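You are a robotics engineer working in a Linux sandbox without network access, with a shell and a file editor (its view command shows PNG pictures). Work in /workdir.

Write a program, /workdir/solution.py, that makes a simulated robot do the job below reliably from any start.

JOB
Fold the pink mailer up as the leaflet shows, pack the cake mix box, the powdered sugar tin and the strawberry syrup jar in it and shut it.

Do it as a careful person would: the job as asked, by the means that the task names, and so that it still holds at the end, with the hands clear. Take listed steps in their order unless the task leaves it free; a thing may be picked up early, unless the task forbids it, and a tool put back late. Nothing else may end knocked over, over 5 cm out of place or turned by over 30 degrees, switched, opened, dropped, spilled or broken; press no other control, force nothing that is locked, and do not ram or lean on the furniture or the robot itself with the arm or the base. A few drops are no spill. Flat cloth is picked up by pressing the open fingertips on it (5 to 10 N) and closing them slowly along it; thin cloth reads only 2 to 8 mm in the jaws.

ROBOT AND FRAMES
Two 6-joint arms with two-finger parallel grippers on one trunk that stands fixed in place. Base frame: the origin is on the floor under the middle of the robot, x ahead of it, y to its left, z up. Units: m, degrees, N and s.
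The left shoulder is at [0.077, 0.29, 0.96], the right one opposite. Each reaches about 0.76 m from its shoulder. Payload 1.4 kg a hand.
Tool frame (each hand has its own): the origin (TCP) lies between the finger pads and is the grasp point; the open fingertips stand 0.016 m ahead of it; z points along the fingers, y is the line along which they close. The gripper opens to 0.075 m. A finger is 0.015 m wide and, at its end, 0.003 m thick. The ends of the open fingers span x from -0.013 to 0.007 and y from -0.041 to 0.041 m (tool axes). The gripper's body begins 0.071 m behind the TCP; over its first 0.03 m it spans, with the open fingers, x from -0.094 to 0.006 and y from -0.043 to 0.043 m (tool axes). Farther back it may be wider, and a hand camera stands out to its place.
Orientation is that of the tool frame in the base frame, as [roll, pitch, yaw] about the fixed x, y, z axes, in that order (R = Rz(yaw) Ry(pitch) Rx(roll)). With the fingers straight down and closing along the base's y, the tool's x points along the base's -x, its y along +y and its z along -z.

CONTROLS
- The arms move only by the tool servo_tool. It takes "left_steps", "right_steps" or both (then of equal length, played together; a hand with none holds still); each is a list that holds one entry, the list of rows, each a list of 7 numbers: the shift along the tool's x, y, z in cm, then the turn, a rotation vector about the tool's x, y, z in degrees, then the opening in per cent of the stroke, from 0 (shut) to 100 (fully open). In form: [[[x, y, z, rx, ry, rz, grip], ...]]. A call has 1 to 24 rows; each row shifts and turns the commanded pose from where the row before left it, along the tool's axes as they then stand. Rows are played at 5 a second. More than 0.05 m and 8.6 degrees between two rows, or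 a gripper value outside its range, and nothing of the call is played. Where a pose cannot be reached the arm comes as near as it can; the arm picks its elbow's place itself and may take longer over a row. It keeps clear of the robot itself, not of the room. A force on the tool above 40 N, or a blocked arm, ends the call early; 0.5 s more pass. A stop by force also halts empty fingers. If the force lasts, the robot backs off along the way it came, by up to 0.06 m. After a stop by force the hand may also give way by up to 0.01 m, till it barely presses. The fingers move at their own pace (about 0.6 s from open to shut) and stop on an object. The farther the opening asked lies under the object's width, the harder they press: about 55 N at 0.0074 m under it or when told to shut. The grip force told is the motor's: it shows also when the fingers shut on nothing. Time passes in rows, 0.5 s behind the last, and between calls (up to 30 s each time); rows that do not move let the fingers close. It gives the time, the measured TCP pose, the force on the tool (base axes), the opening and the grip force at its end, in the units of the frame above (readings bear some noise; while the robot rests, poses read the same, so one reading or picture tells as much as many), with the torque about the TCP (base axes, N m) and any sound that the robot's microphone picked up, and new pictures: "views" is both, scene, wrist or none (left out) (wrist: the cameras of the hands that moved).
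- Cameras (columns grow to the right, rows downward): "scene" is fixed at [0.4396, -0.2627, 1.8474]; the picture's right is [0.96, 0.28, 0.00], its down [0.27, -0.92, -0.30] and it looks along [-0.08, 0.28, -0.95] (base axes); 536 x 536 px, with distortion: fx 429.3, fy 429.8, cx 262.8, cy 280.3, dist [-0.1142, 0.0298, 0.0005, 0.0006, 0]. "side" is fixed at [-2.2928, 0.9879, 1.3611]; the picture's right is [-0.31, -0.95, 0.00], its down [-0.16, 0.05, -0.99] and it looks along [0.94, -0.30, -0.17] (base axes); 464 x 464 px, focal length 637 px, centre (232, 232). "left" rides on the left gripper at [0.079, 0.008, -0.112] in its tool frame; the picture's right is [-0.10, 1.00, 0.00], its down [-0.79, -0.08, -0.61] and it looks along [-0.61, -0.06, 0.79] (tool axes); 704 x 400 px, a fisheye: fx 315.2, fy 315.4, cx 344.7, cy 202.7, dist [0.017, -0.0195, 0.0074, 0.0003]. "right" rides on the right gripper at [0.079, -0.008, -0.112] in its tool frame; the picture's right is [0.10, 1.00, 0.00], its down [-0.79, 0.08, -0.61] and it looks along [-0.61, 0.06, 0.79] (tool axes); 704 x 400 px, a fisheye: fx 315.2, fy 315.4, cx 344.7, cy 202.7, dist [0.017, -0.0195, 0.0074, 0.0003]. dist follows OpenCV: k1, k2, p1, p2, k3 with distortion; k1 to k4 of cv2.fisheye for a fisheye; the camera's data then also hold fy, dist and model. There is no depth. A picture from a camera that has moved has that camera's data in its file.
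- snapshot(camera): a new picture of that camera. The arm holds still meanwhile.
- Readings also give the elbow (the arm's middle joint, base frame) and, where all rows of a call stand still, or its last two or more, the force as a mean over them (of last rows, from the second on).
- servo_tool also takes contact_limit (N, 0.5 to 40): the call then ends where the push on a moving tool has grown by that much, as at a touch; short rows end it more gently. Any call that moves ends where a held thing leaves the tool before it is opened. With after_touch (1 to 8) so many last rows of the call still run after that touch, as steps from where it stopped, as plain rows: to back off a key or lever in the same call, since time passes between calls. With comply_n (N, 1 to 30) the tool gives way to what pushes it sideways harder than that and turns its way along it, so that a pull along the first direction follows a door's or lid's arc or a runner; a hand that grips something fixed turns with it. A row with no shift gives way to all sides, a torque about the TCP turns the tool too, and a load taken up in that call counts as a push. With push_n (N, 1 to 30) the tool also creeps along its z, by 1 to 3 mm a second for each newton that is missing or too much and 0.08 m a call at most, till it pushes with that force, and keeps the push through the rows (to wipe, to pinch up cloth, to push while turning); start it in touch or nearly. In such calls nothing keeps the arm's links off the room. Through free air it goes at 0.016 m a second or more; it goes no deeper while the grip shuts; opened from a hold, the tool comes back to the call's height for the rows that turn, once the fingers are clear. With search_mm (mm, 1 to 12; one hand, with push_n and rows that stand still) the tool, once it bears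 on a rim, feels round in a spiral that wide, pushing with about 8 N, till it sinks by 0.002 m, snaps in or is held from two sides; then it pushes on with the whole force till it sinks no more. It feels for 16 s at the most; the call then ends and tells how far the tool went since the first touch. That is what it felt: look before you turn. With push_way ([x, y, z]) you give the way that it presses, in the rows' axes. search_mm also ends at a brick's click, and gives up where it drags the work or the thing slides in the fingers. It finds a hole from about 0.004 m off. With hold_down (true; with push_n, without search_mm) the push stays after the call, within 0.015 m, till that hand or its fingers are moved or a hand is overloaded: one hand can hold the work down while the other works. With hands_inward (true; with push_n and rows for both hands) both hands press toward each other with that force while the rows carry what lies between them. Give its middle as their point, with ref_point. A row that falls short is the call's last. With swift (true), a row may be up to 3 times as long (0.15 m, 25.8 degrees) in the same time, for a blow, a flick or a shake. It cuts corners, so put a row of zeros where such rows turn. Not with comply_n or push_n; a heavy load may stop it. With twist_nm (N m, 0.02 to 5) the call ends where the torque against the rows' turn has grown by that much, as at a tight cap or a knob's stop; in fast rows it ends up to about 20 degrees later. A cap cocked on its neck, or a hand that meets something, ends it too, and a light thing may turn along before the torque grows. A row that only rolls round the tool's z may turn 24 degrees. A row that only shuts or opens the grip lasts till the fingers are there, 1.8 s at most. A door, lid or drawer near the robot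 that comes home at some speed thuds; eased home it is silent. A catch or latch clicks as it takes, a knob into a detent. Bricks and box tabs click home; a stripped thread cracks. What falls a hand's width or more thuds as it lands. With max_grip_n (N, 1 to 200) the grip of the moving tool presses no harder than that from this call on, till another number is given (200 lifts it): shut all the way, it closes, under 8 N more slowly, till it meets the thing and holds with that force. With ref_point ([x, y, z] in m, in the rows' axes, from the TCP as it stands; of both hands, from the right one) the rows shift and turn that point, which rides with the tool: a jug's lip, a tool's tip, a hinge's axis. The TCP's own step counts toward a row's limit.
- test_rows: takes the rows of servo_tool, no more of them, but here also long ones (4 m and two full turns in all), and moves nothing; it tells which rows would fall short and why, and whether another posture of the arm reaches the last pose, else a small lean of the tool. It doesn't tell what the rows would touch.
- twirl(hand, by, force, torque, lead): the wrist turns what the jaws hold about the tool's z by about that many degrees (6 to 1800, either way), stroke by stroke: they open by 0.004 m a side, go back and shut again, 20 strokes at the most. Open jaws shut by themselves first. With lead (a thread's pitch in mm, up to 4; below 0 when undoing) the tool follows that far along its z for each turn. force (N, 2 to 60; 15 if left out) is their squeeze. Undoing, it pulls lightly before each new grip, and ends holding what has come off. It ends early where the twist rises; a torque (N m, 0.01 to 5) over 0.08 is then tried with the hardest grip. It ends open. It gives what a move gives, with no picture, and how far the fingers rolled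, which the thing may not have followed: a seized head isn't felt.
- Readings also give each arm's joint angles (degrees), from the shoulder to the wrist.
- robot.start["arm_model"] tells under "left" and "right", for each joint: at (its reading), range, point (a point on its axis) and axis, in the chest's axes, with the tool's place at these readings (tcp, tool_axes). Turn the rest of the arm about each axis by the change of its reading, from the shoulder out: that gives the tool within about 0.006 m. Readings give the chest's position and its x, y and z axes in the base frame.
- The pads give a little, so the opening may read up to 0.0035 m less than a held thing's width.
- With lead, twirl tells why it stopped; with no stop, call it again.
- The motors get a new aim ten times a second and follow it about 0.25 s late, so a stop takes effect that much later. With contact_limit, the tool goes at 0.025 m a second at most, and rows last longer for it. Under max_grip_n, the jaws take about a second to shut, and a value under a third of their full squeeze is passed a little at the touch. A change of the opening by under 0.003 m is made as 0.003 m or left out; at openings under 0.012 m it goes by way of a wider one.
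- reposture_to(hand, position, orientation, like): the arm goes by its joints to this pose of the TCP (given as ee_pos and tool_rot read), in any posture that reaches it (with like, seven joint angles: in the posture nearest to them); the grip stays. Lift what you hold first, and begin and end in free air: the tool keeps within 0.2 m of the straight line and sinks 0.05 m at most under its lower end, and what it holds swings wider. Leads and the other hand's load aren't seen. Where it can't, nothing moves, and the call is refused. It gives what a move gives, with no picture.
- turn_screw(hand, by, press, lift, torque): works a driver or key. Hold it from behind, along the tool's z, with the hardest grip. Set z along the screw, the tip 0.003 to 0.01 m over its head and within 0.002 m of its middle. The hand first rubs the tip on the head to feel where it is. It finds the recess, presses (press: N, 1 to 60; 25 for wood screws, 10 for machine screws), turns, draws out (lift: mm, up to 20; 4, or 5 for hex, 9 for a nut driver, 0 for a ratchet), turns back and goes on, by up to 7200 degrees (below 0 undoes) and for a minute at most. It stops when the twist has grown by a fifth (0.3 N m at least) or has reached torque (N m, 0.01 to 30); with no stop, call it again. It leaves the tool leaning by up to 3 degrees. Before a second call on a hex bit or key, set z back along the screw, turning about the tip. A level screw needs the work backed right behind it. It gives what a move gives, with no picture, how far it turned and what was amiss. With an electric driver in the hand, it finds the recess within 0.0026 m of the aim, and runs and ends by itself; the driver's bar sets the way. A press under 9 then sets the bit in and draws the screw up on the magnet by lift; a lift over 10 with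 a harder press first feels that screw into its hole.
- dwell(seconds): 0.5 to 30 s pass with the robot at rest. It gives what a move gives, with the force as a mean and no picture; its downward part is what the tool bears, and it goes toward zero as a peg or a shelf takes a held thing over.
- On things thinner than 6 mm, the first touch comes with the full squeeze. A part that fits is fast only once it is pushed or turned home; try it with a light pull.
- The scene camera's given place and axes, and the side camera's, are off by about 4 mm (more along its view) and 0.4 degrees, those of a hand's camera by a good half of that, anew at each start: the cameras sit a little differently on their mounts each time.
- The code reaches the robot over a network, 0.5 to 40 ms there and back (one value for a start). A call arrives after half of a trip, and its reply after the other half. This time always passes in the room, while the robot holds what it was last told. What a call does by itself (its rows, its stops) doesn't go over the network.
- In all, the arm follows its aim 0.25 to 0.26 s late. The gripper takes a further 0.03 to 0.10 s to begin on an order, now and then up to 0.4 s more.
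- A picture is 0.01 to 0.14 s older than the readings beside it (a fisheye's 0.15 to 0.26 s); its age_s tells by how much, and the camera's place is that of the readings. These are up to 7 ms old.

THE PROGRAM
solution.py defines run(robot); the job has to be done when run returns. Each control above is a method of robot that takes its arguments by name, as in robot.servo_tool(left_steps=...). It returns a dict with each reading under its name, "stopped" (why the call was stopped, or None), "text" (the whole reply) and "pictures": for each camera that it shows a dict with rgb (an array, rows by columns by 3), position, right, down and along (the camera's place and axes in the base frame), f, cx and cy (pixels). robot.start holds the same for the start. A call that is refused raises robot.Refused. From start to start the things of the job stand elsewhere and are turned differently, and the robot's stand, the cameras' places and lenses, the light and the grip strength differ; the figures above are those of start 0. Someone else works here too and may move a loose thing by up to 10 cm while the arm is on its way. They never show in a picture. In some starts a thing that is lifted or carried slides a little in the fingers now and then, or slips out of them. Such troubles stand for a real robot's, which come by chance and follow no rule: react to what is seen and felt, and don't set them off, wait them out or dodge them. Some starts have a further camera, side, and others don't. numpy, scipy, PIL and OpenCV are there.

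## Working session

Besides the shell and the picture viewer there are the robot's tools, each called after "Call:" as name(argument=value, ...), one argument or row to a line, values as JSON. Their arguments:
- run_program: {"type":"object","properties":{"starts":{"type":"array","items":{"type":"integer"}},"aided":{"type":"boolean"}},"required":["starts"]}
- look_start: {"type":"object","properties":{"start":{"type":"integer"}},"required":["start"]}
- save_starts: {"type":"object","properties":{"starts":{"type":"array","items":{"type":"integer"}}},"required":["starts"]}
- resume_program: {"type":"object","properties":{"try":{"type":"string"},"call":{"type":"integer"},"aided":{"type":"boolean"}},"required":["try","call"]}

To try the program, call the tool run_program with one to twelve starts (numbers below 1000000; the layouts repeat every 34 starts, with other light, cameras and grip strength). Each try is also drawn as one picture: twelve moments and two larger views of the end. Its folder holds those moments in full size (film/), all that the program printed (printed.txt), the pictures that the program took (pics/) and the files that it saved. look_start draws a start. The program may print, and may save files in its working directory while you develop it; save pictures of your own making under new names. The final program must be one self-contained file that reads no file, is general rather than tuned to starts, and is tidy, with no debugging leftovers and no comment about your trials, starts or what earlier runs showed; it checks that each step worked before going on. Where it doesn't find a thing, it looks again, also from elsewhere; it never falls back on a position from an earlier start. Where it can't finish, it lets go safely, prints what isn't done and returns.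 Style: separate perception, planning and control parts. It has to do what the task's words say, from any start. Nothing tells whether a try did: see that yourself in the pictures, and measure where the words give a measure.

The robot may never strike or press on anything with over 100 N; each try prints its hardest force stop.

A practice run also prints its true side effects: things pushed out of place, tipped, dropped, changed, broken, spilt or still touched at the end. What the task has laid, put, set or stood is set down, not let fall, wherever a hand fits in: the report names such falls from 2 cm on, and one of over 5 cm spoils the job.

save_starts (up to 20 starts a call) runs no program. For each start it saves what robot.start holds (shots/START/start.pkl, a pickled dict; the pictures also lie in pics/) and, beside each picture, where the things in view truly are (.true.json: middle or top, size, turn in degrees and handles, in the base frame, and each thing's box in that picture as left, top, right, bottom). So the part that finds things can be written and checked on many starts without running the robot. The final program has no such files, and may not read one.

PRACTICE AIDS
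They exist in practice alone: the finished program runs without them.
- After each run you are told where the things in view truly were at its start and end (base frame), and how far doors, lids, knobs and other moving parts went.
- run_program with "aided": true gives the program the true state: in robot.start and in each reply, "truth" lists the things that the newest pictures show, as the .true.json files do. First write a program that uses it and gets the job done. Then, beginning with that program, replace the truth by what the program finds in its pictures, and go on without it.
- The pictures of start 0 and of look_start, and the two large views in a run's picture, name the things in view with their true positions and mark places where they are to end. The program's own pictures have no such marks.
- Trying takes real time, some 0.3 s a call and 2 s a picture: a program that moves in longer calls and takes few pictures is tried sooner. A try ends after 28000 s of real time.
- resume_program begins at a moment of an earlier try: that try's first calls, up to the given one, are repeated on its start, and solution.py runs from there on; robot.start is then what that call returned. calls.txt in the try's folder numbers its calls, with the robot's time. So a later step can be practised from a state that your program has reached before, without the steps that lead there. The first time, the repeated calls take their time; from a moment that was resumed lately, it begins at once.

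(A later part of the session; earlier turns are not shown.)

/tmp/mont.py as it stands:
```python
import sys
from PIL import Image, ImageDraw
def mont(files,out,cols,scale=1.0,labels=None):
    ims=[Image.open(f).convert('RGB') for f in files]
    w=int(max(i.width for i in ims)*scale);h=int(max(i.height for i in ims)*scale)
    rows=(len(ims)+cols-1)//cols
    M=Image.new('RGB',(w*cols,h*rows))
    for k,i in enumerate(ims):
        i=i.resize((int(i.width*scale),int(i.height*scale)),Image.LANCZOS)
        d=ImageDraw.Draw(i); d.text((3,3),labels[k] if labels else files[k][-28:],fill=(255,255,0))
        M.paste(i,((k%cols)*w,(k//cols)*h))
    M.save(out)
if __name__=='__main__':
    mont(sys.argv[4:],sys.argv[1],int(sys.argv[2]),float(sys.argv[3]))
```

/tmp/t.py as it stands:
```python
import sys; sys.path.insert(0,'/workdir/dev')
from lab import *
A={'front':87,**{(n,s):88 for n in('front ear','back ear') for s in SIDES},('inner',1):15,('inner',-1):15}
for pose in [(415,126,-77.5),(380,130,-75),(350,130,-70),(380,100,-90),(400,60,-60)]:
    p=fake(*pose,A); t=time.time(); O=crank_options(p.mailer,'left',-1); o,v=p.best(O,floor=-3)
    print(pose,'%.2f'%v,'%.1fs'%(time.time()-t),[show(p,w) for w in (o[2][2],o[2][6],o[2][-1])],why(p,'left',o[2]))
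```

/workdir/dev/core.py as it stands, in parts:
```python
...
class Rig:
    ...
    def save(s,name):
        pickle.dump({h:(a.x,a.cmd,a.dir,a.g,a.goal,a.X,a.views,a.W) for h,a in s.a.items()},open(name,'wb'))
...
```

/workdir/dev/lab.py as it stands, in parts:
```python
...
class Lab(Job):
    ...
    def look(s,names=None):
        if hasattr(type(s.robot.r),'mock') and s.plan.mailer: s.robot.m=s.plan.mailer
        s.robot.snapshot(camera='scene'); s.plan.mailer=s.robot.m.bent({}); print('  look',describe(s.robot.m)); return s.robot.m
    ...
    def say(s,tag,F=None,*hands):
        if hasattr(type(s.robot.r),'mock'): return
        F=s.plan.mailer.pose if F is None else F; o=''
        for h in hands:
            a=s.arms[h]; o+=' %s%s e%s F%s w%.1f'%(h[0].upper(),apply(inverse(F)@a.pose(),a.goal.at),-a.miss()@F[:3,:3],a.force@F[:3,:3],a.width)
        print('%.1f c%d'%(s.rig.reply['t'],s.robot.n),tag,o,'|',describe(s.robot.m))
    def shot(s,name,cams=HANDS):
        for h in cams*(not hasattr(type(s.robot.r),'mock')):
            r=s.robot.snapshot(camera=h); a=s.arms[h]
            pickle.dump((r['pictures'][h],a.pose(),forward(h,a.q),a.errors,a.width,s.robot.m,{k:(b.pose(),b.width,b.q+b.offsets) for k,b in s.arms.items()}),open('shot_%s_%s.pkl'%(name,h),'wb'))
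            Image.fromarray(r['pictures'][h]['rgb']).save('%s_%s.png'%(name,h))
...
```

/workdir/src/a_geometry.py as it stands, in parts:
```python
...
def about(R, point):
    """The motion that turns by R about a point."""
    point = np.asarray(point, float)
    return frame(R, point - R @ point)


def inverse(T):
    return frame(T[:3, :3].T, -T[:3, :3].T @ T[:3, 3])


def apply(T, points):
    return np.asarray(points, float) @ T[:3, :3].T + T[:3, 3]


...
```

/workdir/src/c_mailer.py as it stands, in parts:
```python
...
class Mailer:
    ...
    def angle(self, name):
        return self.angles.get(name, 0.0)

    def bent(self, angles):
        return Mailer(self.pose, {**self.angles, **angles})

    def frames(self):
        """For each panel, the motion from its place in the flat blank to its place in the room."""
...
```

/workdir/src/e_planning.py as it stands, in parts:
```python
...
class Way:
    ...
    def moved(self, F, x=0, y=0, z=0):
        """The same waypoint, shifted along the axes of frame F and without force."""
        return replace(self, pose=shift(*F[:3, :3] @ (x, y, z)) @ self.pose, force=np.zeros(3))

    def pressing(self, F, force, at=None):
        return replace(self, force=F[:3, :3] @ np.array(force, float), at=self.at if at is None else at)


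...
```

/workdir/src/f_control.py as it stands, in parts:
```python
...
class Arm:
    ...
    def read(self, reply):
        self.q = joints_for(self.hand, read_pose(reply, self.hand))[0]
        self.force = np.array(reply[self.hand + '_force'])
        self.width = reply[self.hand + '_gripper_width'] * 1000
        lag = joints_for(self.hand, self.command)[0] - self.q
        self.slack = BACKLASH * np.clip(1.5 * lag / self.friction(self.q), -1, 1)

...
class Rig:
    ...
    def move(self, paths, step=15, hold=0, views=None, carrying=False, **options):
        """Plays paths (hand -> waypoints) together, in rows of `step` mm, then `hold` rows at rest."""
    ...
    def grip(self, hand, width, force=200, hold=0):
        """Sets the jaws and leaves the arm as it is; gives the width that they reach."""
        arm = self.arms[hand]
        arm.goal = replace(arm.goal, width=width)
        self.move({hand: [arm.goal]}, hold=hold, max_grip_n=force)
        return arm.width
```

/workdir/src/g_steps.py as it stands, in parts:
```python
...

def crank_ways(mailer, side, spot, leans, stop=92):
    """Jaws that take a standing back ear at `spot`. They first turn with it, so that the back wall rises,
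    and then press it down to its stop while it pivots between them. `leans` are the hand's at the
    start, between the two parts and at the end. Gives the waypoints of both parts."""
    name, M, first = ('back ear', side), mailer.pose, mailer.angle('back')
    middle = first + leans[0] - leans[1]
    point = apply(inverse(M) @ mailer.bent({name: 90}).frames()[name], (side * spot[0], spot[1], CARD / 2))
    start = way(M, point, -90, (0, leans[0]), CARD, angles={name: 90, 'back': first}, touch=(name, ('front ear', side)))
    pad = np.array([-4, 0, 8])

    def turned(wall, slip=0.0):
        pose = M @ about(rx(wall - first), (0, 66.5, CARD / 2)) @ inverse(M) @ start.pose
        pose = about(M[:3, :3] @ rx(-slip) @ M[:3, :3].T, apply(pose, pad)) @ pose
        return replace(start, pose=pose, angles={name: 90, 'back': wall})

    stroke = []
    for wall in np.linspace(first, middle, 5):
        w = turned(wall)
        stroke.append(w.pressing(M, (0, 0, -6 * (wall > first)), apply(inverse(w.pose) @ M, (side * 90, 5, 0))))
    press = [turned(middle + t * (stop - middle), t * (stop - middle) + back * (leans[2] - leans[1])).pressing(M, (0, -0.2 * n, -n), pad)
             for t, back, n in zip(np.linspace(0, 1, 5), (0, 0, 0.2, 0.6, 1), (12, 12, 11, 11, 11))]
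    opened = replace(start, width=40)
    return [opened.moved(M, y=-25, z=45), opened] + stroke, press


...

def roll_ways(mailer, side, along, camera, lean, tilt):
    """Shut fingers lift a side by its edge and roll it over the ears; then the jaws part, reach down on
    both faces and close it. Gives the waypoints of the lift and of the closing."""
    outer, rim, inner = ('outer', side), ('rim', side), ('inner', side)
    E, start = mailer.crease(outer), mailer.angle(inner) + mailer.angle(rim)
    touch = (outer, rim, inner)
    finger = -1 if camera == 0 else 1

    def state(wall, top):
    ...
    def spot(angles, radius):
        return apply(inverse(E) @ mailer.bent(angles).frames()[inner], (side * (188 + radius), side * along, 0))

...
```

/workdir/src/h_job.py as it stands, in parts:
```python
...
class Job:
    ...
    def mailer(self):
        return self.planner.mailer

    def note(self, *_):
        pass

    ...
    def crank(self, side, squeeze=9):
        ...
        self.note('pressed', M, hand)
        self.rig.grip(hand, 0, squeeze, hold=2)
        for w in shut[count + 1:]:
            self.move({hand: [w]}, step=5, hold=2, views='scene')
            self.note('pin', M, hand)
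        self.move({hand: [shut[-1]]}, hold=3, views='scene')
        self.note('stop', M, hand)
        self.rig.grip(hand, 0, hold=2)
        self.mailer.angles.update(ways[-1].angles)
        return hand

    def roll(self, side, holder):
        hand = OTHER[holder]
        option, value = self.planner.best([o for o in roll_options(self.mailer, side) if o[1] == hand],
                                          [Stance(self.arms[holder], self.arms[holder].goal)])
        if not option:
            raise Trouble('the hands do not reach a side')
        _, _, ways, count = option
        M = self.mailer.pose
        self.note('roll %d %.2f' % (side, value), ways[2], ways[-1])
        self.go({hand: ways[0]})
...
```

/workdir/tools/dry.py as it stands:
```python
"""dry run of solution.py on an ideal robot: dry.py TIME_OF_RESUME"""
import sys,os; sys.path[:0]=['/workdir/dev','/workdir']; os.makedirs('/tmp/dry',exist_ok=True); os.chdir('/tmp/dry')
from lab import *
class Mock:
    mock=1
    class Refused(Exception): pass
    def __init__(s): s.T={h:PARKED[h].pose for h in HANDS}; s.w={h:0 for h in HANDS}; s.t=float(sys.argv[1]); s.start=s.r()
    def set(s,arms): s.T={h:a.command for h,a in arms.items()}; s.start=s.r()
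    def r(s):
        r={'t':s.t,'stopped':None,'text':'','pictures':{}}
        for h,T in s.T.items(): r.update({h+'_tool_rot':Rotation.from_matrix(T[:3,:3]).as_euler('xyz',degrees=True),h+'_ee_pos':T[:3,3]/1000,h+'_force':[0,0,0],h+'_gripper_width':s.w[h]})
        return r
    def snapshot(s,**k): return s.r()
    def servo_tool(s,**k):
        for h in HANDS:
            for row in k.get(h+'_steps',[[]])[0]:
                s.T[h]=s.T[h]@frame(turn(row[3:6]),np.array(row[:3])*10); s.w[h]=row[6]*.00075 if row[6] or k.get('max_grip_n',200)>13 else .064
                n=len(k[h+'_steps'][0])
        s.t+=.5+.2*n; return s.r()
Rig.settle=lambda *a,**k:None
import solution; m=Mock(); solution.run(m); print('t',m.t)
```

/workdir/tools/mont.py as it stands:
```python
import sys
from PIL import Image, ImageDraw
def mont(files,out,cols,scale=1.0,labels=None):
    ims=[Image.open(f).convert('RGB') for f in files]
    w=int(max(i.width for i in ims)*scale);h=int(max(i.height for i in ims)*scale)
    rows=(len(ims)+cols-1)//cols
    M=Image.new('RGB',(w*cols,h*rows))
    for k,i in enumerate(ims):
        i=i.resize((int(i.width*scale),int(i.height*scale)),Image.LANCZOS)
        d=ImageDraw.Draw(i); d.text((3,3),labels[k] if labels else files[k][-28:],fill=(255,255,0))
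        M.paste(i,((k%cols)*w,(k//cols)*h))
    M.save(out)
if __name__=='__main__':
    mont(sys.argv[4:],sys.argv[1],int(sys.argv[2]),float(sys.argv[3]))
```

Call:
resume_program(
  try="036_start16",
  call=164,
  aided=true,
)

```text
start 16: the program ran to its end; ended at 328 s after 17 calls; force stops 0; side effects: kit box left back ear is still touched; kit box left front ear is still touched; picture: runs/039_start16/film.png
truly, at the start (base frame, m): pink mailer middle [0.349, 0.125, 0.741], turned -63.0 degrees; cake mix box middle [0.541, -0.138, 0.766], turned 56.0 degrees; pink mailer inside top [0.353, 0.127, 0.743], turned -63.0 degrees; powdered sugar tin middle [0.604, -0.204, 0.766], turned 41.0 degrees; strawberry syrup jar middle [0.688, -0.231, 0.773], turned 53.0 degrees; pink mailer front wall middle [0.258, 0.078, 0.741], turned to 0.0 degrees (shut 90.0, open 0.0); pink mailer left outer wall middle [0.283, 0.254, 0.741], turned to 0.0 degrees (shut 90.0, open 0.0); pink mailer left front ear middle [0.197, 0.199, 0.741], turned to -0.0 degrees (shut 90.0, open 0.0); pink mailer back wall middle [0.441, 0.172, 0.741], turned to -0.0 degrees (shut 90.0, open 0.0); pink mailer right front ear middle [0.321, -0.042, 0.741], turned to -0.0 degrees (shut 90.0, open 0.0); pink mailer right outer wall middle [0.416, -0.004, 0.741], turned to 0.0 degrees (shut 90.0, open 0.0); pink mailer left wall top middle [0.265, 0.289, 0.741], turned to 0.0 degrees (shut 90.0, open 0.0); pink mailer left back ear middle [0.378, 0.292, 0.741], turned to 0.0 degrees (shut 90.0, open 0.0); pink mailer right wall top middle [0.434, -0.039, 0.741], turned to 0.0 degrees (shut 90.0, open 0.0); pink mailer right back ear middle [0.502, 0.052, 0.741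], turned to 0.0 degrees (shut 90.0, open 0.0); pink mailer left inner wall middle [0.247, 0.324, 0.741], turned to 0.0 degrees (shut 90.0, open 0.0)
truly, at the end (base frame, m): pink mailer middle [0.406, 0.132, 0.742], turned -80.0 degrees; cake mix box middle [0.554, -0.152, 0.766], turned 55.0 degrees; pink mailer inside top [0.41, 0.133, 0.743], turned -80.0 degrees; powdered sugar tin middle [0.616, -0.219, 0.766], turned 40.0 degrees; strawberry syrup jar middle [0.7, -0.246, 0.773], turned 52.0 degrees; pink mailer left back ear middle [0.43, 0.242, 0.781], turned to 92.5 degrees (shut 90.0, open 0.0); pink mailer left front ear middle [0.349, 0.229, 0.779], turned to 89.4 degrees (shut 90.0, open 0.0); pink mailer left outer wall middle [0.381, 0.275, 0.742], turned to 0.5 degrees (shut 90.0, open 0.0); pink mailer left wall top middle [0.373, 0.314, 0.742], turned to -0.3 degrees (shut 90.0, open 0.0); pink mailer back wall middle [0.478, 0.145, 0.778], turned to 80.0 degrees (shut 90.0, open 0.0); pink mailer left lid wing middle [0.473, 0.271, 0.878], turned to 0.1 degrees (shut 90.0, open 0.0); pink mailer left inner wall middle [0.367, 0.35, 0.754], turned to 20.1 degrees (shut 90.0, open 0.0); pink mailer front wall middle [0.338, 0.12, 0.778], turned to 85.7 degrees (shut 90.0, open 0.0); pink mailer lid middle [0.496, 0.148, 0.877], turned to -0.2 degrees (shut 90.0, open 0.0); pink mailer right back ear middle [0.467, 0.036, 0.782], turned to 89.8 degrees (shut 90.0, open 0.0); pink mailer right front ear middle [0.387, 0.023, 0.779], turned to 91.8 degrees (shut 90.0, open 0.0)
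truly, parts that move: pink mailer front wall turns from 90 (shut) to 0 (open) degrees: 0 at the start, 0 to 86 on the way, 85.7 at the end; pink mailer left outer wall turns from 90 (shut) to 0 (open) degrees: 0 at the start, 0 to 0.5 on the way, 0.5 at the end; pink mailer left front ear turns from 90 (shut) to 0 (open) degrees: -0 at the start, -0 to 89.4 on the way, 89.4 at the end; pink mailer back wall turns from 90 (shut) to 0 (open) degrees: -0 at the start, -0 to 80 on the way, 80 at the end; pink mailer right front ear turns from 90 (shut) to 0 (open) degrees: -0 at the start, -0 to 91.9 on the way, 91.8 at the end; pink mailer right outer wall turns from 90 (shut) to 0 (open) degrees: 0 at the start, 0 to 0.1 on the way, 0.1 at the end; pink mailer left wall top turns from 90 (shut) to 0 (open) degrees: 0 at the start, -0.3 to 0 on the way, -0.3 at the end; pink mailer left back ear turns from 90 (shut) to 0 (open) degrees: 0 at the start, 0 to 92.7 on the way, 92.5 at the end
```

```bash
/workdir/tools/log
```

```text
resume 304.5 /st_304.4.pkl
  look M(415,126,-77.5) fr=86 l.frea=87 r.frea=92 l.baea=86 r.baea=90 l.in=20 r.in=13
crank -1 0.68 [-90   5   0] cam-90 lean[ 0 12] || [-90   5   0] cam-90 lean[  0 -48] || [-105   13   35] cam-90 lean[  0 -33]
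312.9 c151 gripped  L[-106.9   99.1   48.5] e[-1.9  0.1  2. ] F[-0.6 -3.6  0.2] w2.0 | M(413,129,-77.8) fr=86 l.frea=87 r.frea=92 l.baea=90 r.baea=90 l.in=20 r.in=13
316.5 c152 cranked  L[-94.2  -2.4   4. ] e[-4.2 -7.4  4. ] F[-0.6 -3.5 11.7] w2.0 | M(405,132,-79.4) fr=86 l.frea=87 ba=58 r.frea=92 l.baea=92 r.baea=90 l.in=20 r.in=13
317.2 c153 pressed  L[-105.1   39.2   62.1] e[-0.1  0.7  3.9] F[-0.9  1.4  7.3] w2.0 | M(406,132,-79.7) fr=86 l.frea=87 ba=60 r.frea=92 l.baea=92 r.baea=90 l.in=20 r.in=13
319.9 c155 pin  L[-107.8   19.9   46.7] e[ -2.8 -10.9  -7.1] F[-0.1  0.8 12.2] w2.8 | M(406,132,-79.7) fr=86 l.frea=87 ba=76 r.frea=92 l.baea=91 r.baea=90 l.in=20 r.in=13
321.5 c156 pin  L[-105.7   19.4   46.2] e[-0.7 -4.5 -2.1] F[-0.8  0.7 10.2] w2.8 | M(406,132,-79.7) fr=86 l.frea=88 ba=77 r.frea=92 l.baea=92 r.baea=90 l.in=20 r.in=13
323.4 c157 pin  L[-105.7   17.8   43.8] e[-0.7 -0.   1.8] F[-1.1  0.5 12.6] w2.8 | M(406,132,-79.7) fr=86 l.frea=88 ba=78 r.frea=92 l.baea=92 r.baea=90 l.in=20 r.in=13
325.4 c158 pin  L[-104.9   16.3   40.9] e[0.1 3.6 6.1] F[-1.4 -0.2 14.8] w2.8 | M(406,132,-79.7) fr=86 l.frea=89 ba=80 r.frea=92 l.baea=93 r.baea=90 l.in=20 r.in=13
326.7 c159 stop  L[-105.    16.3   40.9] e[0.  3.6 6.1] F[-0.5 -2.3 15.4] w2.8 | M(406,132,-79.7) fr=86 l.frea=89 ba=80 r.frea=92 l.baea=93 r.baea=90 l.in=20 r.in=13
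  look M(406,132,-79.7) fr=86 l.frea=89 ba=80 r.frea=92 l.baea=92 r.baea=90 l.in=20 r.in=13
```

```bash
cd /workdir; python3 - <<'E'
s=open('src/g_steps.py').read()
a=s.index('def crank_ways'); b=s.index('def roll_ways')
s=s[:a]+'''def crank_ways(mailer, side, spot, lean, stroke, back, splay, stop=92):
    """Jaws that take a standing back ear at `spot`. They first turn with it, so that the back wall rises
    by `stroke`, and then press it down to its stop while it pivots between them and the hand leans
    `back`. The ear is splayed, to keep the fingers off the front ear. Gives the waypoints of both parts."""
    name, M, first = ('back ear', side), mailer.pose, mailer.angle('back')
    ear = mailer.bent({name: 90}).frames()[name]
    point = apply(inverse(M) @ ear, (side * spot[0], spot[1], CARD / 2))
    start = way(M, point, -90, (0, lean), CARD, angles={name: 90, 'back': first}, touch=(name,))
    pad = np.array([-4, 0, 8])

    def turned(wall, out, slip=0.0):
        angles = {name: 90 - out, 'back': wall}
        pose = mailer.bent(angles).frames()[name] @ inverse(ear) @ start.pose @ about(ry(slip), pad)
        return replace(start, pose=pose, angles=angles)

    rise = []
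    for t in np.linspace(0, 1, 5):
        w = turned(first + t * stroke, t * splay)
        rise.append(w.pressing(M, (0, 0, -6 * (t > 0)), apply(inverse(w.pose) @ M, (side * 90, 5, 0))))
    rest = stop - first - stroke
    press = [turned(stop - rest + t * rest, splay, t * rest + t * t * back).pressing(M, (0, -2, -11), pad) for t in np.linspace(0, 1, 5)]
    opened = replace(start, width=40)
    return [opened.moved(M, y=-25, z=45), opened] + rise, press


def crank_options(mailer, hand, side):
    options = []
    for lean, end, back, splay in product(range(-6, 25, 3), (48, 45, 42), (0, 4, 8), (18, 23)):
        rise, press = crank_ways(mailer, side, (149, 101), lean, lean + end, back, splay)
        options.append((0.03 * max(60 - lean - end, 0) + 0.005 * (back + splay - 18), hand, rise + press, len(rise)))
    return options


'''+s[b:]
open('src/g_steps.py','w').write(s)
E
python3 /tmp/t.py
```

```text
(415, 126, -77.5) 0.27 2.1s ['[-90   5   0] cam-90 lean[ 0 12]', '[-90   5   0] cam-97 lean[-25 -44]', '[-125   18   37] cam-114 lean[-17 -41]'] 0[j3=83/r5 ] 1[j3=85/r3 ] 2[j3=85/r3 ] 10[ 8l.frea:[3,-26,-38]] 11[ 4l.frea:[3,-31,-48]]
(380, 130, -75) -0.67 1.0s ['[-90   5   0] cam-90 lean[ 0 18]', '[-90   5   0] cam-99 lean[-24 -38]', '[-125   18   38] cam-114 lean[-13 -31]'] 0[j3=81/r7 ] 7[plate0.2 ] 8[plate-0.3 ] 9[plate-0.5 ] 10[plate-0.6 10l.wi:[-94,55,-62]] 11[plate-0.4 -3l.wi:[-94,27,-62]]Traceback (most recent call last):
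  File "/tmp/t.py", line 6, in <module>
    print(pose,'%.2f'%v,'%.1fs'%(time.time()-t),[show(p,w) for w in (o[2][2],o[2][6],o[2][-1])],why(p,'left',o[2]))
                                                                     ~^^^
TypeError: 'NoneType' object is not subscriptable
```

```bash
cd /workdir; python3 - <<'E'
s=open('src/h_job.py').read()
s=s.replace("""        self.mailer.angles.update(ways[-1].angles)
        return hand
""","""        self.mailer.angles.update(ways[-1].angles)
        self.tilt_back(hand, 86)
        return hand

    def tilt_back(self, hand, angle):
        \"\"\"Turns the hand that holds a back ear till the back wall stands at this angle.\"\"\"
        arm, M = self.arms[hand], self.mailer.pose
        pose = M @ about(rx(angle - self.mailer.angle('back')), (0, 66.5, CARD / 2)) @ inverse(M) @ arm.pose()
        self.move({hand: [Way(pose).pressing(M, (0, 0, -8), apply(inverse(pose) @ M, (apply(inverse(M), pose[:3, 3])[0], 25, 0)))]}, step=6, views='scene')
        self.mailer.angles['back'] = angle
        self.note('tilted', M, hand)
""")
open('src/h_job.py','w').write(s)
E
cat > solution.py <<'E'
import sys; sys.path.insert(0,'/workdir/dev')
from lab import *
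@guarded
def run(robot):
    j=Lab(robot,'036')
    h=j.crank(-1); j.look(); j.roll(1,h); j.shot('c')
E
python3 tools/dry.py 304.5 | tail -3
```

```text
  look M(383,133,-77.5) fr=86 l.frea=87 ba=86 r.frea=92 l.baea=67 r.baea=90 l.in=20 r.in=13
roll 1 1.00 [257 -12   3] cam-96 lean[ 35 -18] || [100 -12  25] cam-90 lean[  0 -18]
t 346.0000000000001
```

Call:
resume_program(
  try="036_start16",
  call=164,
  aided=true,
)

```text
start 16: the program ran to its end; ended at 352 s after 31 calls; force stops 0; side effects: kit box left back ear is still touched; kit box right side is still touched; kit box right inner is still touched; picture: runs/040_start16/film.png
truly, at the start (base frame, m): pink mailer middle [0.349, 0.125, 0.741], turned -63.0 degrees; cake mix box middle [0.541, -0.138, 0.766], turned 56.0 degrees; pink mailer inside top [0.353, 0.127, 0.743], turned -63.0 degrees; powdered sugar tin middle [0.604, -0.204, 0.766], turned 41.0 degrees; strawberry syrup jar middle [0.688, -0.231, 0.773], turned 53.0 degrees; pink mailer front wall middle [0.258, 0.078, 0.741], turned to 0.0 degrees (shut 90.0, open 0.0); pink mailer left outer wall middle [0.283, 0.254, 0.741], turned to 0.0 degrees (shut 90.0, open 0.0); pink mailer left front ear middle [0.197, 0.199, 0.741], turned to -0.0 degrees (shut 90.0, open 0.0); pink mailer back wall middle [0.441, 0.172, 0.741], turned to -0.0 degrees (shut 90.0, open 0.0); pink mailer right front ear middle [0.321, -0.042, 0.741], turned to -0.0 degrees (shut 90.0, open 0.0); pink mailer right outer wall middle [0.416, -0.004, 0.741], turned to 0.0 degrees (shut 90.0, open 0.0); pink mailer left wall top middle [0.265, 0.289, 0.741], turned to 0.0 degrees (shut 90.0, open 0.0); pink mailer left back ear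 middle [0.378, 0.292, 0.741], turned to 0.0 degrees (shut 90.0, open 0.0); pink mailer right wall top middle [0.434, -0.039, 0.741], turned to 0.0 degrees (shut 90.0, open 0.0); pink mailer right back ear middle [0.502, 0.052, 0.741], turned to 0.0 degrees (shut 90.0, open 0.0); pink mailer left inner wall middle [0.247, 0.324, 0.741], turned to 0.0 degrees (shut 90.0, open 0.0)
truly, at the end (base frame, m): pink mailer middle [0.414, 0.122, 0.741], turned -75.0 degrees; cake mix box middle [0.554, -0.152, 0.766], turned 55.0 degrees; powdered sugar tin middle [0.616, -0.219, 0.766], turned 40.0 degrees; strawberry syrup jar middle [0.7, -0.246, 0.773], turned 52.0 degrees; pink mailer right front ear middle [0.403, 0.011, 0.779], turned to 89.9 degrees (shut 90.0, open 0.0); pink mailer right inner wall middle [0.44, 0.023, 0.782], turned to 122.2 degrees (shut 90.0, open 0.0); pink mailer right outer wall middle [0.442, 0.018, 0.778], turned to 90.4 degrees (shut 90.0, open 0.0); pink mailer left back ear middle [0.424, 0.247, 0.779], turned to 64.0 degrees (shut 90.0, open 0.0); pink mailer right wall top middle [0.441, 0.021, 0.816], turned to 57.3 degrees (shut 90.0, open 0.0); pink mailer left outer wall middle [0.377, 0.262, 0.742], turned to 0.6 degrees (shut 90.0, open 0.0); pink mailer left front ear middle [0.349, 0.215, 0.779], turned to 87.0 degrees (shut 90.0, open 0.0); pink mailer right back ear middle [0.479, 0.031, 0.779], turned to 89.9 degrees (shut 90.0, open 0.0); pink mailer left wall top middle [0.366, 0.301, 0.742], turned to -0.1 degrees (shut 90.0, open 0.0); pink mailer left inner wall middle [0.357, 0.336, 0.755], turned to 20.1 degrees (shut 90.0, open 0.0); pink mailer front wall middle [0.347, 0.104, 0.778], turned to 86.1 degrees (shut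 90.0, open 0.0); pink mailer left lid wing middle [0.457, 0.262, 0.88], turned to 0.1 degrees (shut 90.0, open 0.0)
truly, parts that move: pink mailer front wall turns from 90 (shut) to 0 (open) degrees: 0 at the start, 0 to 86.1 on the way, 86.1 at the end; pink mailer left outer wall turns from 90 (shut) to 0 (open) degrees: 0 at the start, 0 to 6.8 on the way, 0.6 at the end; pink mailer left front ear turns from 90 (shut) to 0 (open) degrees: -0 at the start, -0 to 87.3 on the way, 87 at the end; pink mailer back wall turns from 90 (shut) to 0 (open) degrees: -0 at the start, -0 to 91.7 on the way, 85.5 at the end; pink mailer right front ear turns from 90 (shut) to 0 (open) degrees: -0 at the start, -0 to 91.9 on the way, 89.9 at the end; pink mailer right outer wall turns from 90 (shut) to 0 (open) degrees: 0 at the start, -0.2 to 90.4 on the way, 90.4 at the end; pink mailer left wall top turns from 90 (shut) to 0 (open) degrees: 0 at the start, -0.3 to 0 on the way, -0.1 at the end; pink mailer left back ear turns from 90 (shut) to 0 (open) degrees: 0 at the start, 0 to 90.1 on the way, 64 at the end
```

```bash
/workdir/tools/log
```

```text
resume 304.5 /st_304.4.pkl
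  look M(415,126,-77.5) fr=86 l.frea=87 r.frea=92 l.baea=86 r.baea=90 l.in=20 r.in=13
crank -1 0.23 [-90   5   0] cam-90 lean[ 0 12] || [-90   5   0] cam-97 lean[-25 -44] || [-125   18   37] cam-114 lean[-17 -41]
312.1 c151 gripped  L[-104.4  102.    46.1] e[0.6 1.  0.6] F[ 0.1 -1.9  1.2] w2.0 | M(414,127,-77.4) fr=86 l.frea=87 r.frea=92 l.baea=90 r.baea=90 l.in=20 r.in=13
315.9 c152 cranked  L[-88.    2.8   2.8] e[ 2.  -2.2  2.8] F[ 0.  -2.8  9.9] w2.0 | M(414,122,-77.6) fr=86 l.frea=87 ba=59 r.frea=92 l.baea=65 r.baea=90 l.in=20 r.in=13
316.6 c153 pressed  L[-124.9   44.3   59.9] e[0.3 0.3 2.4] F[-2.7 -2.8 12.6] w2.0 | M(415,122,-77.4) fr=86 l.frea=87 ba=60 r.frea=92 l.baea=65 r.baea=90 l.in=20 r.in=13
319.3 c155 pin  L[-125.4   31.6   51.9] e[-0.2 -4.8 -1.8] F[0.  1.5 8.7] w3.2 | M(416,122,-77.4) fr=86 l.frea=87 ba=69 r.frea=92 l.baea=66 r.baea=90 l.in=20 r.in=13
320.9 c156 pin  L[-129.5    7.6   34.5] e[ -4.3 -21.8 -14.6] F[0.6 2.5 6.7] w2.8 | M(413,123,-76.2) fr=86 l.ou=7 l.frea=87 ba=90 r.frea=92 l.baea=66 r.baea=90 l.in=20 r.in=13
322.4 c157 pin  L[-128.5    6.9   34. ] e[ -3.4 -16.2  -9.4] F[0.3 1.4 9.9] w2.8 | M(413,122,-76.4) fr=86 l.ou=4 l.frea=87 ba=90 r.frea=92 l.baea=66 r.baea=90 l.in=20 r.in=13
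324.0 c158 pin  L[-126.6    7.    30.1] e[ -1.4 -10.7  -6.8] F[-1.1 -2.8 13.8] w2.8 | M(413,122,-76.2) fr=86 l.frea=87 ba=92 r.frea=92 l.baea=66 r.baea=90 l.in=20 r.in=13
325.4 c159 stop  L[-126.6    7.    29.9] e[ -1.4 -10.7  -7. ] F[-0.9 -1.8 13.7] w2.8 | M(413,122,-76.2) fr=86 l.frea=87 ba=92 r.frea=92 l.baea=66 r.baea=90 l.in=20 r.in=13
328.3 c161 tilted  L[-129.1   27.5    1.3] e[1.  2.5 1.3] F[-0.5  0.4  4.6] w2.0 | M(413,122,-76.2) fr=86 l.frea=87 ba=86 r.frea=92 l.baea=66 r.baea=90 l.in=20 r.in=13
  look M(413,122,-76.2) fr=86 l.frea=87 ba=86 r.frea=92 l.baea=66 r.baea=90 l.in=20 r.in=13
roll 1 1.00 [257 -12   3] cam-96 lean[ 35 -18] || [100 -12  25] cam-90 lean[  0 -18]
336.3 c165 roll  R[251.5 -12.6  28.7] e[ 0.7 -0.6  1.4] F[ 0.6 -0.1 -0.9] w0.0 L[-129.6   31.9    1.4] e[0.9 2.2 1.4] F[-0.3  0.2  4.8] w2.0 | M(412,122,-76.6) fr=86 l.frea=87 ba=86 r.frea=92 r.ou=3 l.baea=66 r.ri=3 r.baea=90 l.in=20 r.in=16
339.1 c166 roll  R[196.4 -11.4 105.6] e[-2.   0.6  3. ] F[ 1.8 -0.2 -1. ] w9.2 L[-129.6   31.6    1.3] e[0.9 2.  1.3] F[0.6 0.4 5.3] w2.0 | M(411,122,-76.9) fr=86 l.frea=87 ba=86 r.frea=92 r.ou=29 l.baea=66 r.ri=12 r.baea=90 l.in=20 r.in=30
341.6 c167 roll  R[114.7 -10.9 135.7] e[-4.3  1.1  5.5] F[ 1.5 -2.5  0.4] w68.4 L[-129.4   31.4    1.3] e[1.1 1.8 1.3] F[0.2 0.  4.5] w2.0 | M(410,123,-77.2) fr=86 l.frea=87 ba=86 r.frea=92 r.ou=71 l.baea=67 r.ri=9 r.baea=90 l.in=20 r.in=25
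343.8 c168 roll  R[ 64.2 -11.5 116.9] e[-1.5  0.5  1.2] F[ 2.5 -1.3  1.2] w68.4 L[-129.4   31.4    1.3] e[1.1 1.8 1.3] F[0.7 1.4 4. ] w2.0 | M(410,123,-77.2) fr=86 l.frea=87 ba=86 r.frea=92 r.ou=90 l.baea=67 r.ri=15 r.baea=90 l.in=20 r.in=34
345.3 c169 roll  R[ 52.6 -11.7  84.6] e[-0.8  0.3  0.3] F[ 1.9 -1.6  1.7] w68.4 L[-129.6   31.3    1.3] e[0.9 1.7 1.3] F[1.7 0.6 3.8] w2.0 | M(410,123,-77.2) fr=86 l.frea=87 ba=86 r.frea=92 r.ou=90 l.baea=67 r.ri=19 r.baea=90 l.in=20 r.in=70
346.5 c170 roll  R[ 54.8 -12.2  65.4] e[-0.5 -0.2 -2.7] F[-0.6  0.4  2.8] w65.6 L[-129.6   31.3    1.3] e[0.9 1.7 1.3] F[ 0.9 -0.   4.4] w2.0 | M(410,123,-77.2) fr=86 l.frea=87 ba=86 r.frea=92 r.ou=90 l.baea=67 r.ri=19 r.baea=90 l.in=20 r.in=96
348.1 c171 roll  R[ 68.1 -15.2  38.2] e[ 1.8 -3.2 -5.4] F[-1.3  1.1  2.9] w51.6 L[-129.6   31.4    1.4] e[0.9 1.7 1.4] F[ 1.6 -0.3  4.8] w2.0 | M(410,123,-77.2) fr=86 l.frea=87 ba=86 r.frea=90 r.ou=89 l.baea=67 r.ri=17 r.baea=90 l.in=20 r.in=130
349.4 c172 roll  R[ 81.3 -13.   29.4] e[-6.3 -1.   1.5] F[-1.2 -0.1  4.3] w24.8 L[-130.2   31.1    1.6] e[0.3 1.5 1.6] F[ 0.9 -0.4  8.7] w2.4 | M(414,122,-75.3) fr=86 l.frea=87 ba=86 r.frea=90 r.ou=90 l.baea=64 r.ri=25 r.baea=90 l.in=20 r.in=134
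350.6 c173 roll  R[ 96.4 -12.3  26.5] e[-4.  -0.3  1.8] F[-1.2  2.2  3.2] w10.0 L[-130.6   31.3    1.6] e[-0.1  1.6  1.6] F[ 1.1 -2.   4. ] w2.4 | M(414,122,-75.1) fr=86 l.frea=87 ba=86 r.frea=90 r.ou=90 l.baea=64 r.ri=53 r.baea=90 l.in=20 r.in=124
351.4 c174 shut  R[ 97.  -11.9  26. ] e[-3.4  0.1  1.3] F[-3.7  1.8  3.5] w8.4 L[-130.6   31.3    1.6] e[-0.1  1.6  1.6] F[ 1.2 -0.5  4. ] w2.4 | M(414,122,-75.1) fr=86 l.frea=87 ba=86 r.frea=90 r.ou=90 l.baea=64 r.ri=57 r.baea=90 l.in=20 r.in=122
```

```bash
cd /workdir
python3 tools/mont.py v/a.png 2 1.0 runs/040_start16/c_left.png runs/040_start16/c_right.png; tail -5 runs/040_start16/calls.txt
```

```text
191 349.4 s servo_tool
192 350.6 s servo_tool
193 351.4 s servo_tool
194 351.4 s snapshot
195 351.7 s snapshot
```

View /workdir/v/a.png

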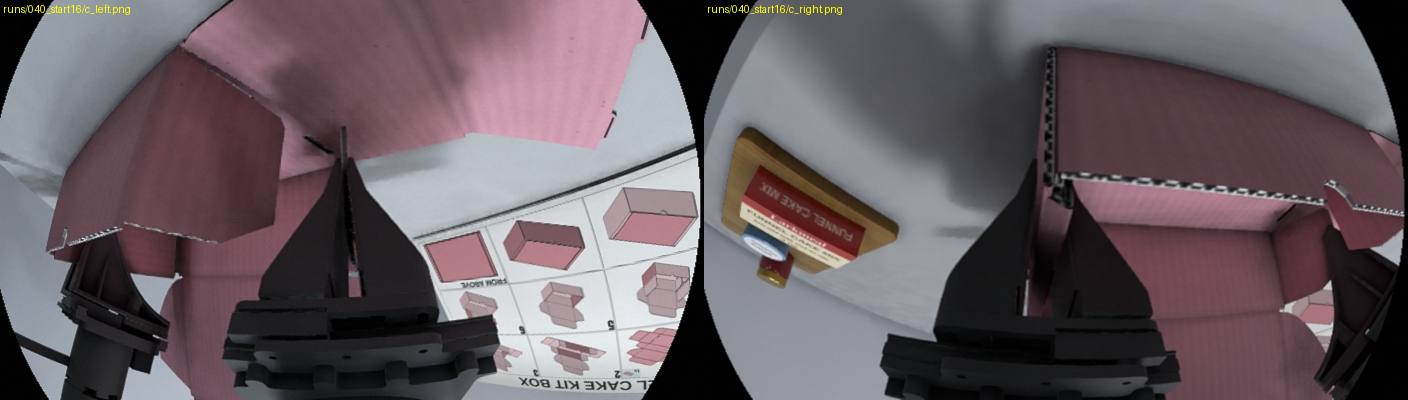

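```bash
cd /workdir; cat > solution.py <<'E'
import sys; sys.path.insert(0,'/workdir/dev')
from lab import *
@guarded
def run(robot):
    j=Lab(robot,'040'); h='right'; a=j.arms[h]; M=j.mailer.pose
    p=apply(inverse(M)@a.pose(),tip()); print(p)
    x=p[0]+1.5
    j.move({h:[way(M,(x,p[1],p[2]),-90,(0,-18),12)]},hold=2,max_grip_n=200); j.say('eased',M,h)
    j.move({h:[way(M,(x,15,30),-90,(0,-38),12)]},step=8,views='scene'); j.say('leant',M,h); j.shot('a',['right'])
    corner=np.array([6,0,-71.])
    for z,f in ((24,0),(19,2),(17,6),(15,12),(14,18),(14,25)):
        j.move({h:[way(M,(x,15,z),-90,(0,-38),12).pressing(M,(0,0,-f),corner)]},step=4,hold=1,views='scene'); j.say('press %d %d'%(z,f),M,h)
    j.shot('b')
    j.move({h:[way(M,(x,15,20),-90,(0,-38),12)]}); j.rig.grip(h,0,40); j.look(); j.rig.grip(h,30); j.look(); j.shot('c')
E
python3 tools/dry.py 351.4 | tail -3
```

```text
  look M(414,122,-75.1) fr=86 l.frea=87 ba=86 r.frea=90 r.ou=90 l.baea=64 r.ri=57 r.baea=90 l.in=20 r.in=122
  look M(414,122,-75.1) fr=86 l.frea=87 ba=86 r.frea=90 r.ou=90 l.baea=64 r.ri=57 r.baea=90 l.in=20 r.in=122
t 365.3000000000001
```

Call:
resume_program(
  try="040_start16",
  call=193,
  aided=true,
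)

```text
start 16: the program ran to its end; ended at 369 s after 20 calls; force stops 0; side effects: kit box left back ear is still touched; kit box right inner is still touched; picture: runs/041_start16/film.png
truly, at the start (base frame, m): pink mailer middle [0.349, 0.125, 0.741], turned -63.0 degrees; cake mix box middle [0.541, -0.138, 0.766], turned 56.0 degrees; pink mailer inside top [0.353, 0.127, 0.743], turned -63.0 degrees; powdered sugar tin middle [0.604, -0.204, 0.766], turned 41.0 degrees; strawberry syrup jar middle [0.688, -0.231, 0.773], turned 53.0 degrees; pink mailer front wall middle [0.258, 0.078, 0.741], turned to 0.0 degrees (shut 90.0, open 0.0); pink mailer left outer wall middle [0.283, 0.254, 0.741], turned to 0.0 degrees (shut 90.0, open 0.0); pink mailer left front ear middle [0.197, 0.199, 0.741], turned to -0.0 degrees (shut 90.0, open 0.0); pink mailer back wall middle [0.441, 0.172, 0.741], turned to -0.0 degrees (shut 90.0, open 0.0); pink mailer right front ear middle [0.321, -0.042, 0.741], turned to -0.0 degrees (shut 90.0, open 0.0); pink mailer right outer wall middle [0.416, -0.004, 0.741], turned to 0.0 degrees (shut 90.0, open 0.0); pink mailer left wall top middle [0.265, 0.289, 0.741], turned to 0.0 degrees (shut 90.0, open 0.0); pink mailer left back ear middle [0.378, 0.292, 0.741], turned to 0.0 degrees (shut 90.0, open 0.0); pink mailer right wall top middle [0.434, -0.039, 0.741], turned to 0.0 degrees (shut 90.0, open 0.0); pink mailer right back ear middle [0.502, 0.052, 0.741], turned to 0.0 degrees (shut 90.0, open 0.0); pink mailer left inner wall middle [0.247, 0.324, 0.741], turned to 0.0 degrees (shut 90.0, open 0.0)
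truly, at the end (base frame, m): pink mailer middle [0.426, 0.122, 0.742], turned -70.0 degrees; cake mix box middle [0.554, -0.152, 0.766], turned 55.0 degrees; powdered sugar tin middle [0.616, -0.219, 0.766], turned 40.0 degrees; strawberry syrup jar middle [0.7, -0.246, 0.773], turned 52.0 degrees; pink mailer right front ear middle [0.426, 0.01, 0.779], turned to 89.6 degrees (shut 90.0, open 0.0); pink mailer right outer wall middle [0.464, 0.02, 0.778], turned to 89.6 degrees (shut 90.0, open 0.0); pink mailer right inner wall middle [0.459, 0.033, 0.784], turned to 114.7 degrees (shut 90.0, open 0.0); pink mailer left back ear middle [0.425, 0.25, 0.779], turned to 59.3 degrees (shut 90.0, open 0.0); pink mailer left outer wall middle [0.376, 0.258, 0.742], turned to 0.5 degrees (shut 90.0, open 0.0); pink mailer right wall top middle [0.463, 0.023, 0.817], turned to 52.2 degrees (shut 90.0, open 0.0); pink mailer left front ear middle [0.353, 0.208, 0.779], turned to 87.0 degrees (shut 90.0, open 0.0); pink mailer right back ear middle [0.5, 0.037, 0.779], turned to 89.6 degrees (shut 90.0, open 0.0); pink mailer left wall top middle [0.362, 0.295, 0.742], turned to -0.1 degrees (shut 90.0, open 0.0); pink mailer left inner wall middle [0.349, 0.33, 0.755], turned to 20.1 degrees (shut 90.0, open 0.0); pink mailer front wall middle [0.362, 0.098, 0.778], turned to 86.2 degrees (shut 90.0, open 0.0); pink mailer left lid wing middle [0.456, 0.266, 0.88], turned to 0.1 degrees (shut 90.0, open 0.0)
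truly, parts that move: pink mailer front wall turns from 90 (shut) to 0 (open) degrees: 0 at the start, 0 to 86.2 on the way, 86.2 at the end; pink mailer left outer wall turns from 90 (shut) to 0 (open) degrees: 0 at the start, 0 to 6.8 on the way, 0.5 at the end; pink mailer left front ear turns from 90 (shut) to 0 (open) degrees: -0 at the start, -0 to 87.3 on the way, 87 at the end; pink mailer back wall turns from 90 (shut) to 0 (open) degrees: -0 at the start, -0 to 91.7 on the way, 85.5 at the end; pink mailer right front ear turns from 90 (shut) to 0 (open) degrees: -0 at the start, -0 to 91.9 on the way, 89.6 at the end; pink mailer right outer wall turns from 90 (shut) to 0 (open) degrees: 0 at the start, -0.2 to 90.4 on the way, 89.6 at the end; pink mailer left wall top turns from 90 (shut) to 0 (open) degrees: 0 at the start, -0.3 to 0 on the way, -0.1 at the end; pink mailer left back ear turns from 90 (shut) to 0 (open) degrees: 0 at the start, 0 to 90.1 on the way, 59.3 at the end
```

```bash
/workdir/tools/log
```

```text
resume 351.4 /st_351.4.pkl
  look M(414,122,-75.1) fr=86 l.frea=87 ba=86 r.frea=90 r.ou=90 l.baea=64 r.ri=57 r.baea=90 l.in=20 r.in=122
[101.1 -15.1  25.9]
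353.1 c175 eased  R[ 99.1 -14.7  26.4] e[-3.5  0.4  0.5] F[ 1.9 -1.1  0.8] w12.0 | M(415,122,-74.7) fr=86 l.frea=87 ba=86 r.frea=90 r.ou=90 l.baea=64 r.ri=54 r.baea=90 l.in=20 r.in=122
355.5 c176 leant  R[107.3   6.1  28.5] e[ 4.7 -8.9 -1.5] F[-0.4  0.6  1.2] w12.4 | M(425,119,-70.0) fr=86 l.frea=87 ba=86 r.frea=90 r.ou=90 l.baea=59 r.ri=55 r.baea=90 l.in=20 r.in=122
356.8 c177 press 24 0  R[106.3 -50.8  91.3] e[ 3.7 -5.2  4.3] F[ 2.8 -3.4  6.1] w12.4 | M(426,120,-69.4) fr=86 l.frea=87 ba=86 r.frea=90 r.ou=90 l.baea=59 r.ri=56 r.baea=90 l.in=20 r.in=121
358.0 c178 press 19 2  R[106.2 -48.8  86.1] e[ 3.6 -3.2  4.1] F[ 3.5 -2.3  6. ] w12.4 | M(426,120,-69.4) fr=86 l.frea=87 ba=86 r.frea=90 r.ou=90 l.baea=59 r.ri=57 r.baea=90 l.in=20 r.in=121
359.1 c179 press 17 6  R[105.8 -47.6  79.4] e[ 3.2 -2.  -0.6] F[ 2.2 -1.6 10.4] w12.4 | M(426,120,-69.4) fr=86 l.frea=87 ba=86 r.frea=90 r.ou=90 l.baea=59 r.ri=58 r.baea=90 l.in=20 r.in=120
360.3 c180 press 15 12  R[105.8 -48.4  78.4] e[ 3.2 -2.7  0.4] F[ 1.3 -2.  14.7] w12.0 | M(426,120,-69.3) fr=86 l.frea=87 ba=86 r.frea=90 r.ou=90 l.baea=59 r.ri=59 r.baea=90 l.in=20 r.in=120
!! 361.8 stopped in row 3 (right hand): the held thing left the tool; the commanded pose is now the measured one []
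   forces at stop {'left': array([-1.4, -0.3,  3. ]), 'right': array([-1.8, -1.7,  3.5])} t: 361.8
left_ee_pos: [0.3915, 0.2548, 0.7834]
left_tool_rot: [-176.2, 35.5, 171.7]
left_force: [-1.4, -0.3, 3.0]
left_ft_torque: [0.18, 0.07, -0.02]
left_gripper_width: 0.002
left_grip_force: 56.8
left_joint angles: [5.4, 15.7, 0.0, 144.4, -15.4, 84.6, -2.3]
left_elbow: [0.1509, 0.2908, 1.2142]
rig
362.5 c182 press 14 18  R[106.1 -47.8  79. ] e[ 3.5 -2.2  2. ] F[ 1.2 -3.3 12.2] w12.0 | M(426,120,-69.3) fr=86 l.frea=87 ba=86 r.frea=90 r.ou=90 l.baea=58 r.ri=60 r.baea=90 l.in=20 r.in=119
363.9 c183 press 14 25  R[105.1 -51.1  74. ] e[ 2.5 -5.5 -3. ] F[ 0.6 -3.1 26.8] w12.0 | M(426,120,-69.1) fr=86 l.frea=87 ba=86 r.frea=90 r.ou=90 l.baea=58 r.ri=60 r.baea=90 l.in=20 r.in=119
  look M(425,123,-70.2) fr=86 l.frea=87 ba=86 r.frea=90 r.ou=90 l.baea=60 r.ri=63 r.baea=90 l.in=20 r.in=117
  look M(426,122,-69.7) fr=86 l.frea=87 ba=86 r.frea=90 r.ou=90 l.baea=59 r.ri=52 r.baea=90 l.in=20 r.in=115
```

```bash
cd /workdir; python3 - <<'E'
from PIL import Image
r='runs/041_start16/'
a=Image.open(r+'b_left.png').crop((0,150,250,400)).resize((600,600),Image.LANCZOS)
b=Image.open(r+'b_right.png').crop((230,100,480,350)).resize((600,600),Image.LANCZOS)
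c=Image.open(r+'c_right.png').crop((230,100,480,350)).resize((600,600),Image.LANCZOS)
o=Image.new('RGB',(1800,600)); 
for i,x in enumerate((a,b,c)): o.paste(x.point(lambda v:int(255*(v/255)**.6)),(600*i,0))
o.save('v/a.png')
E
```

```text
(no output)
```

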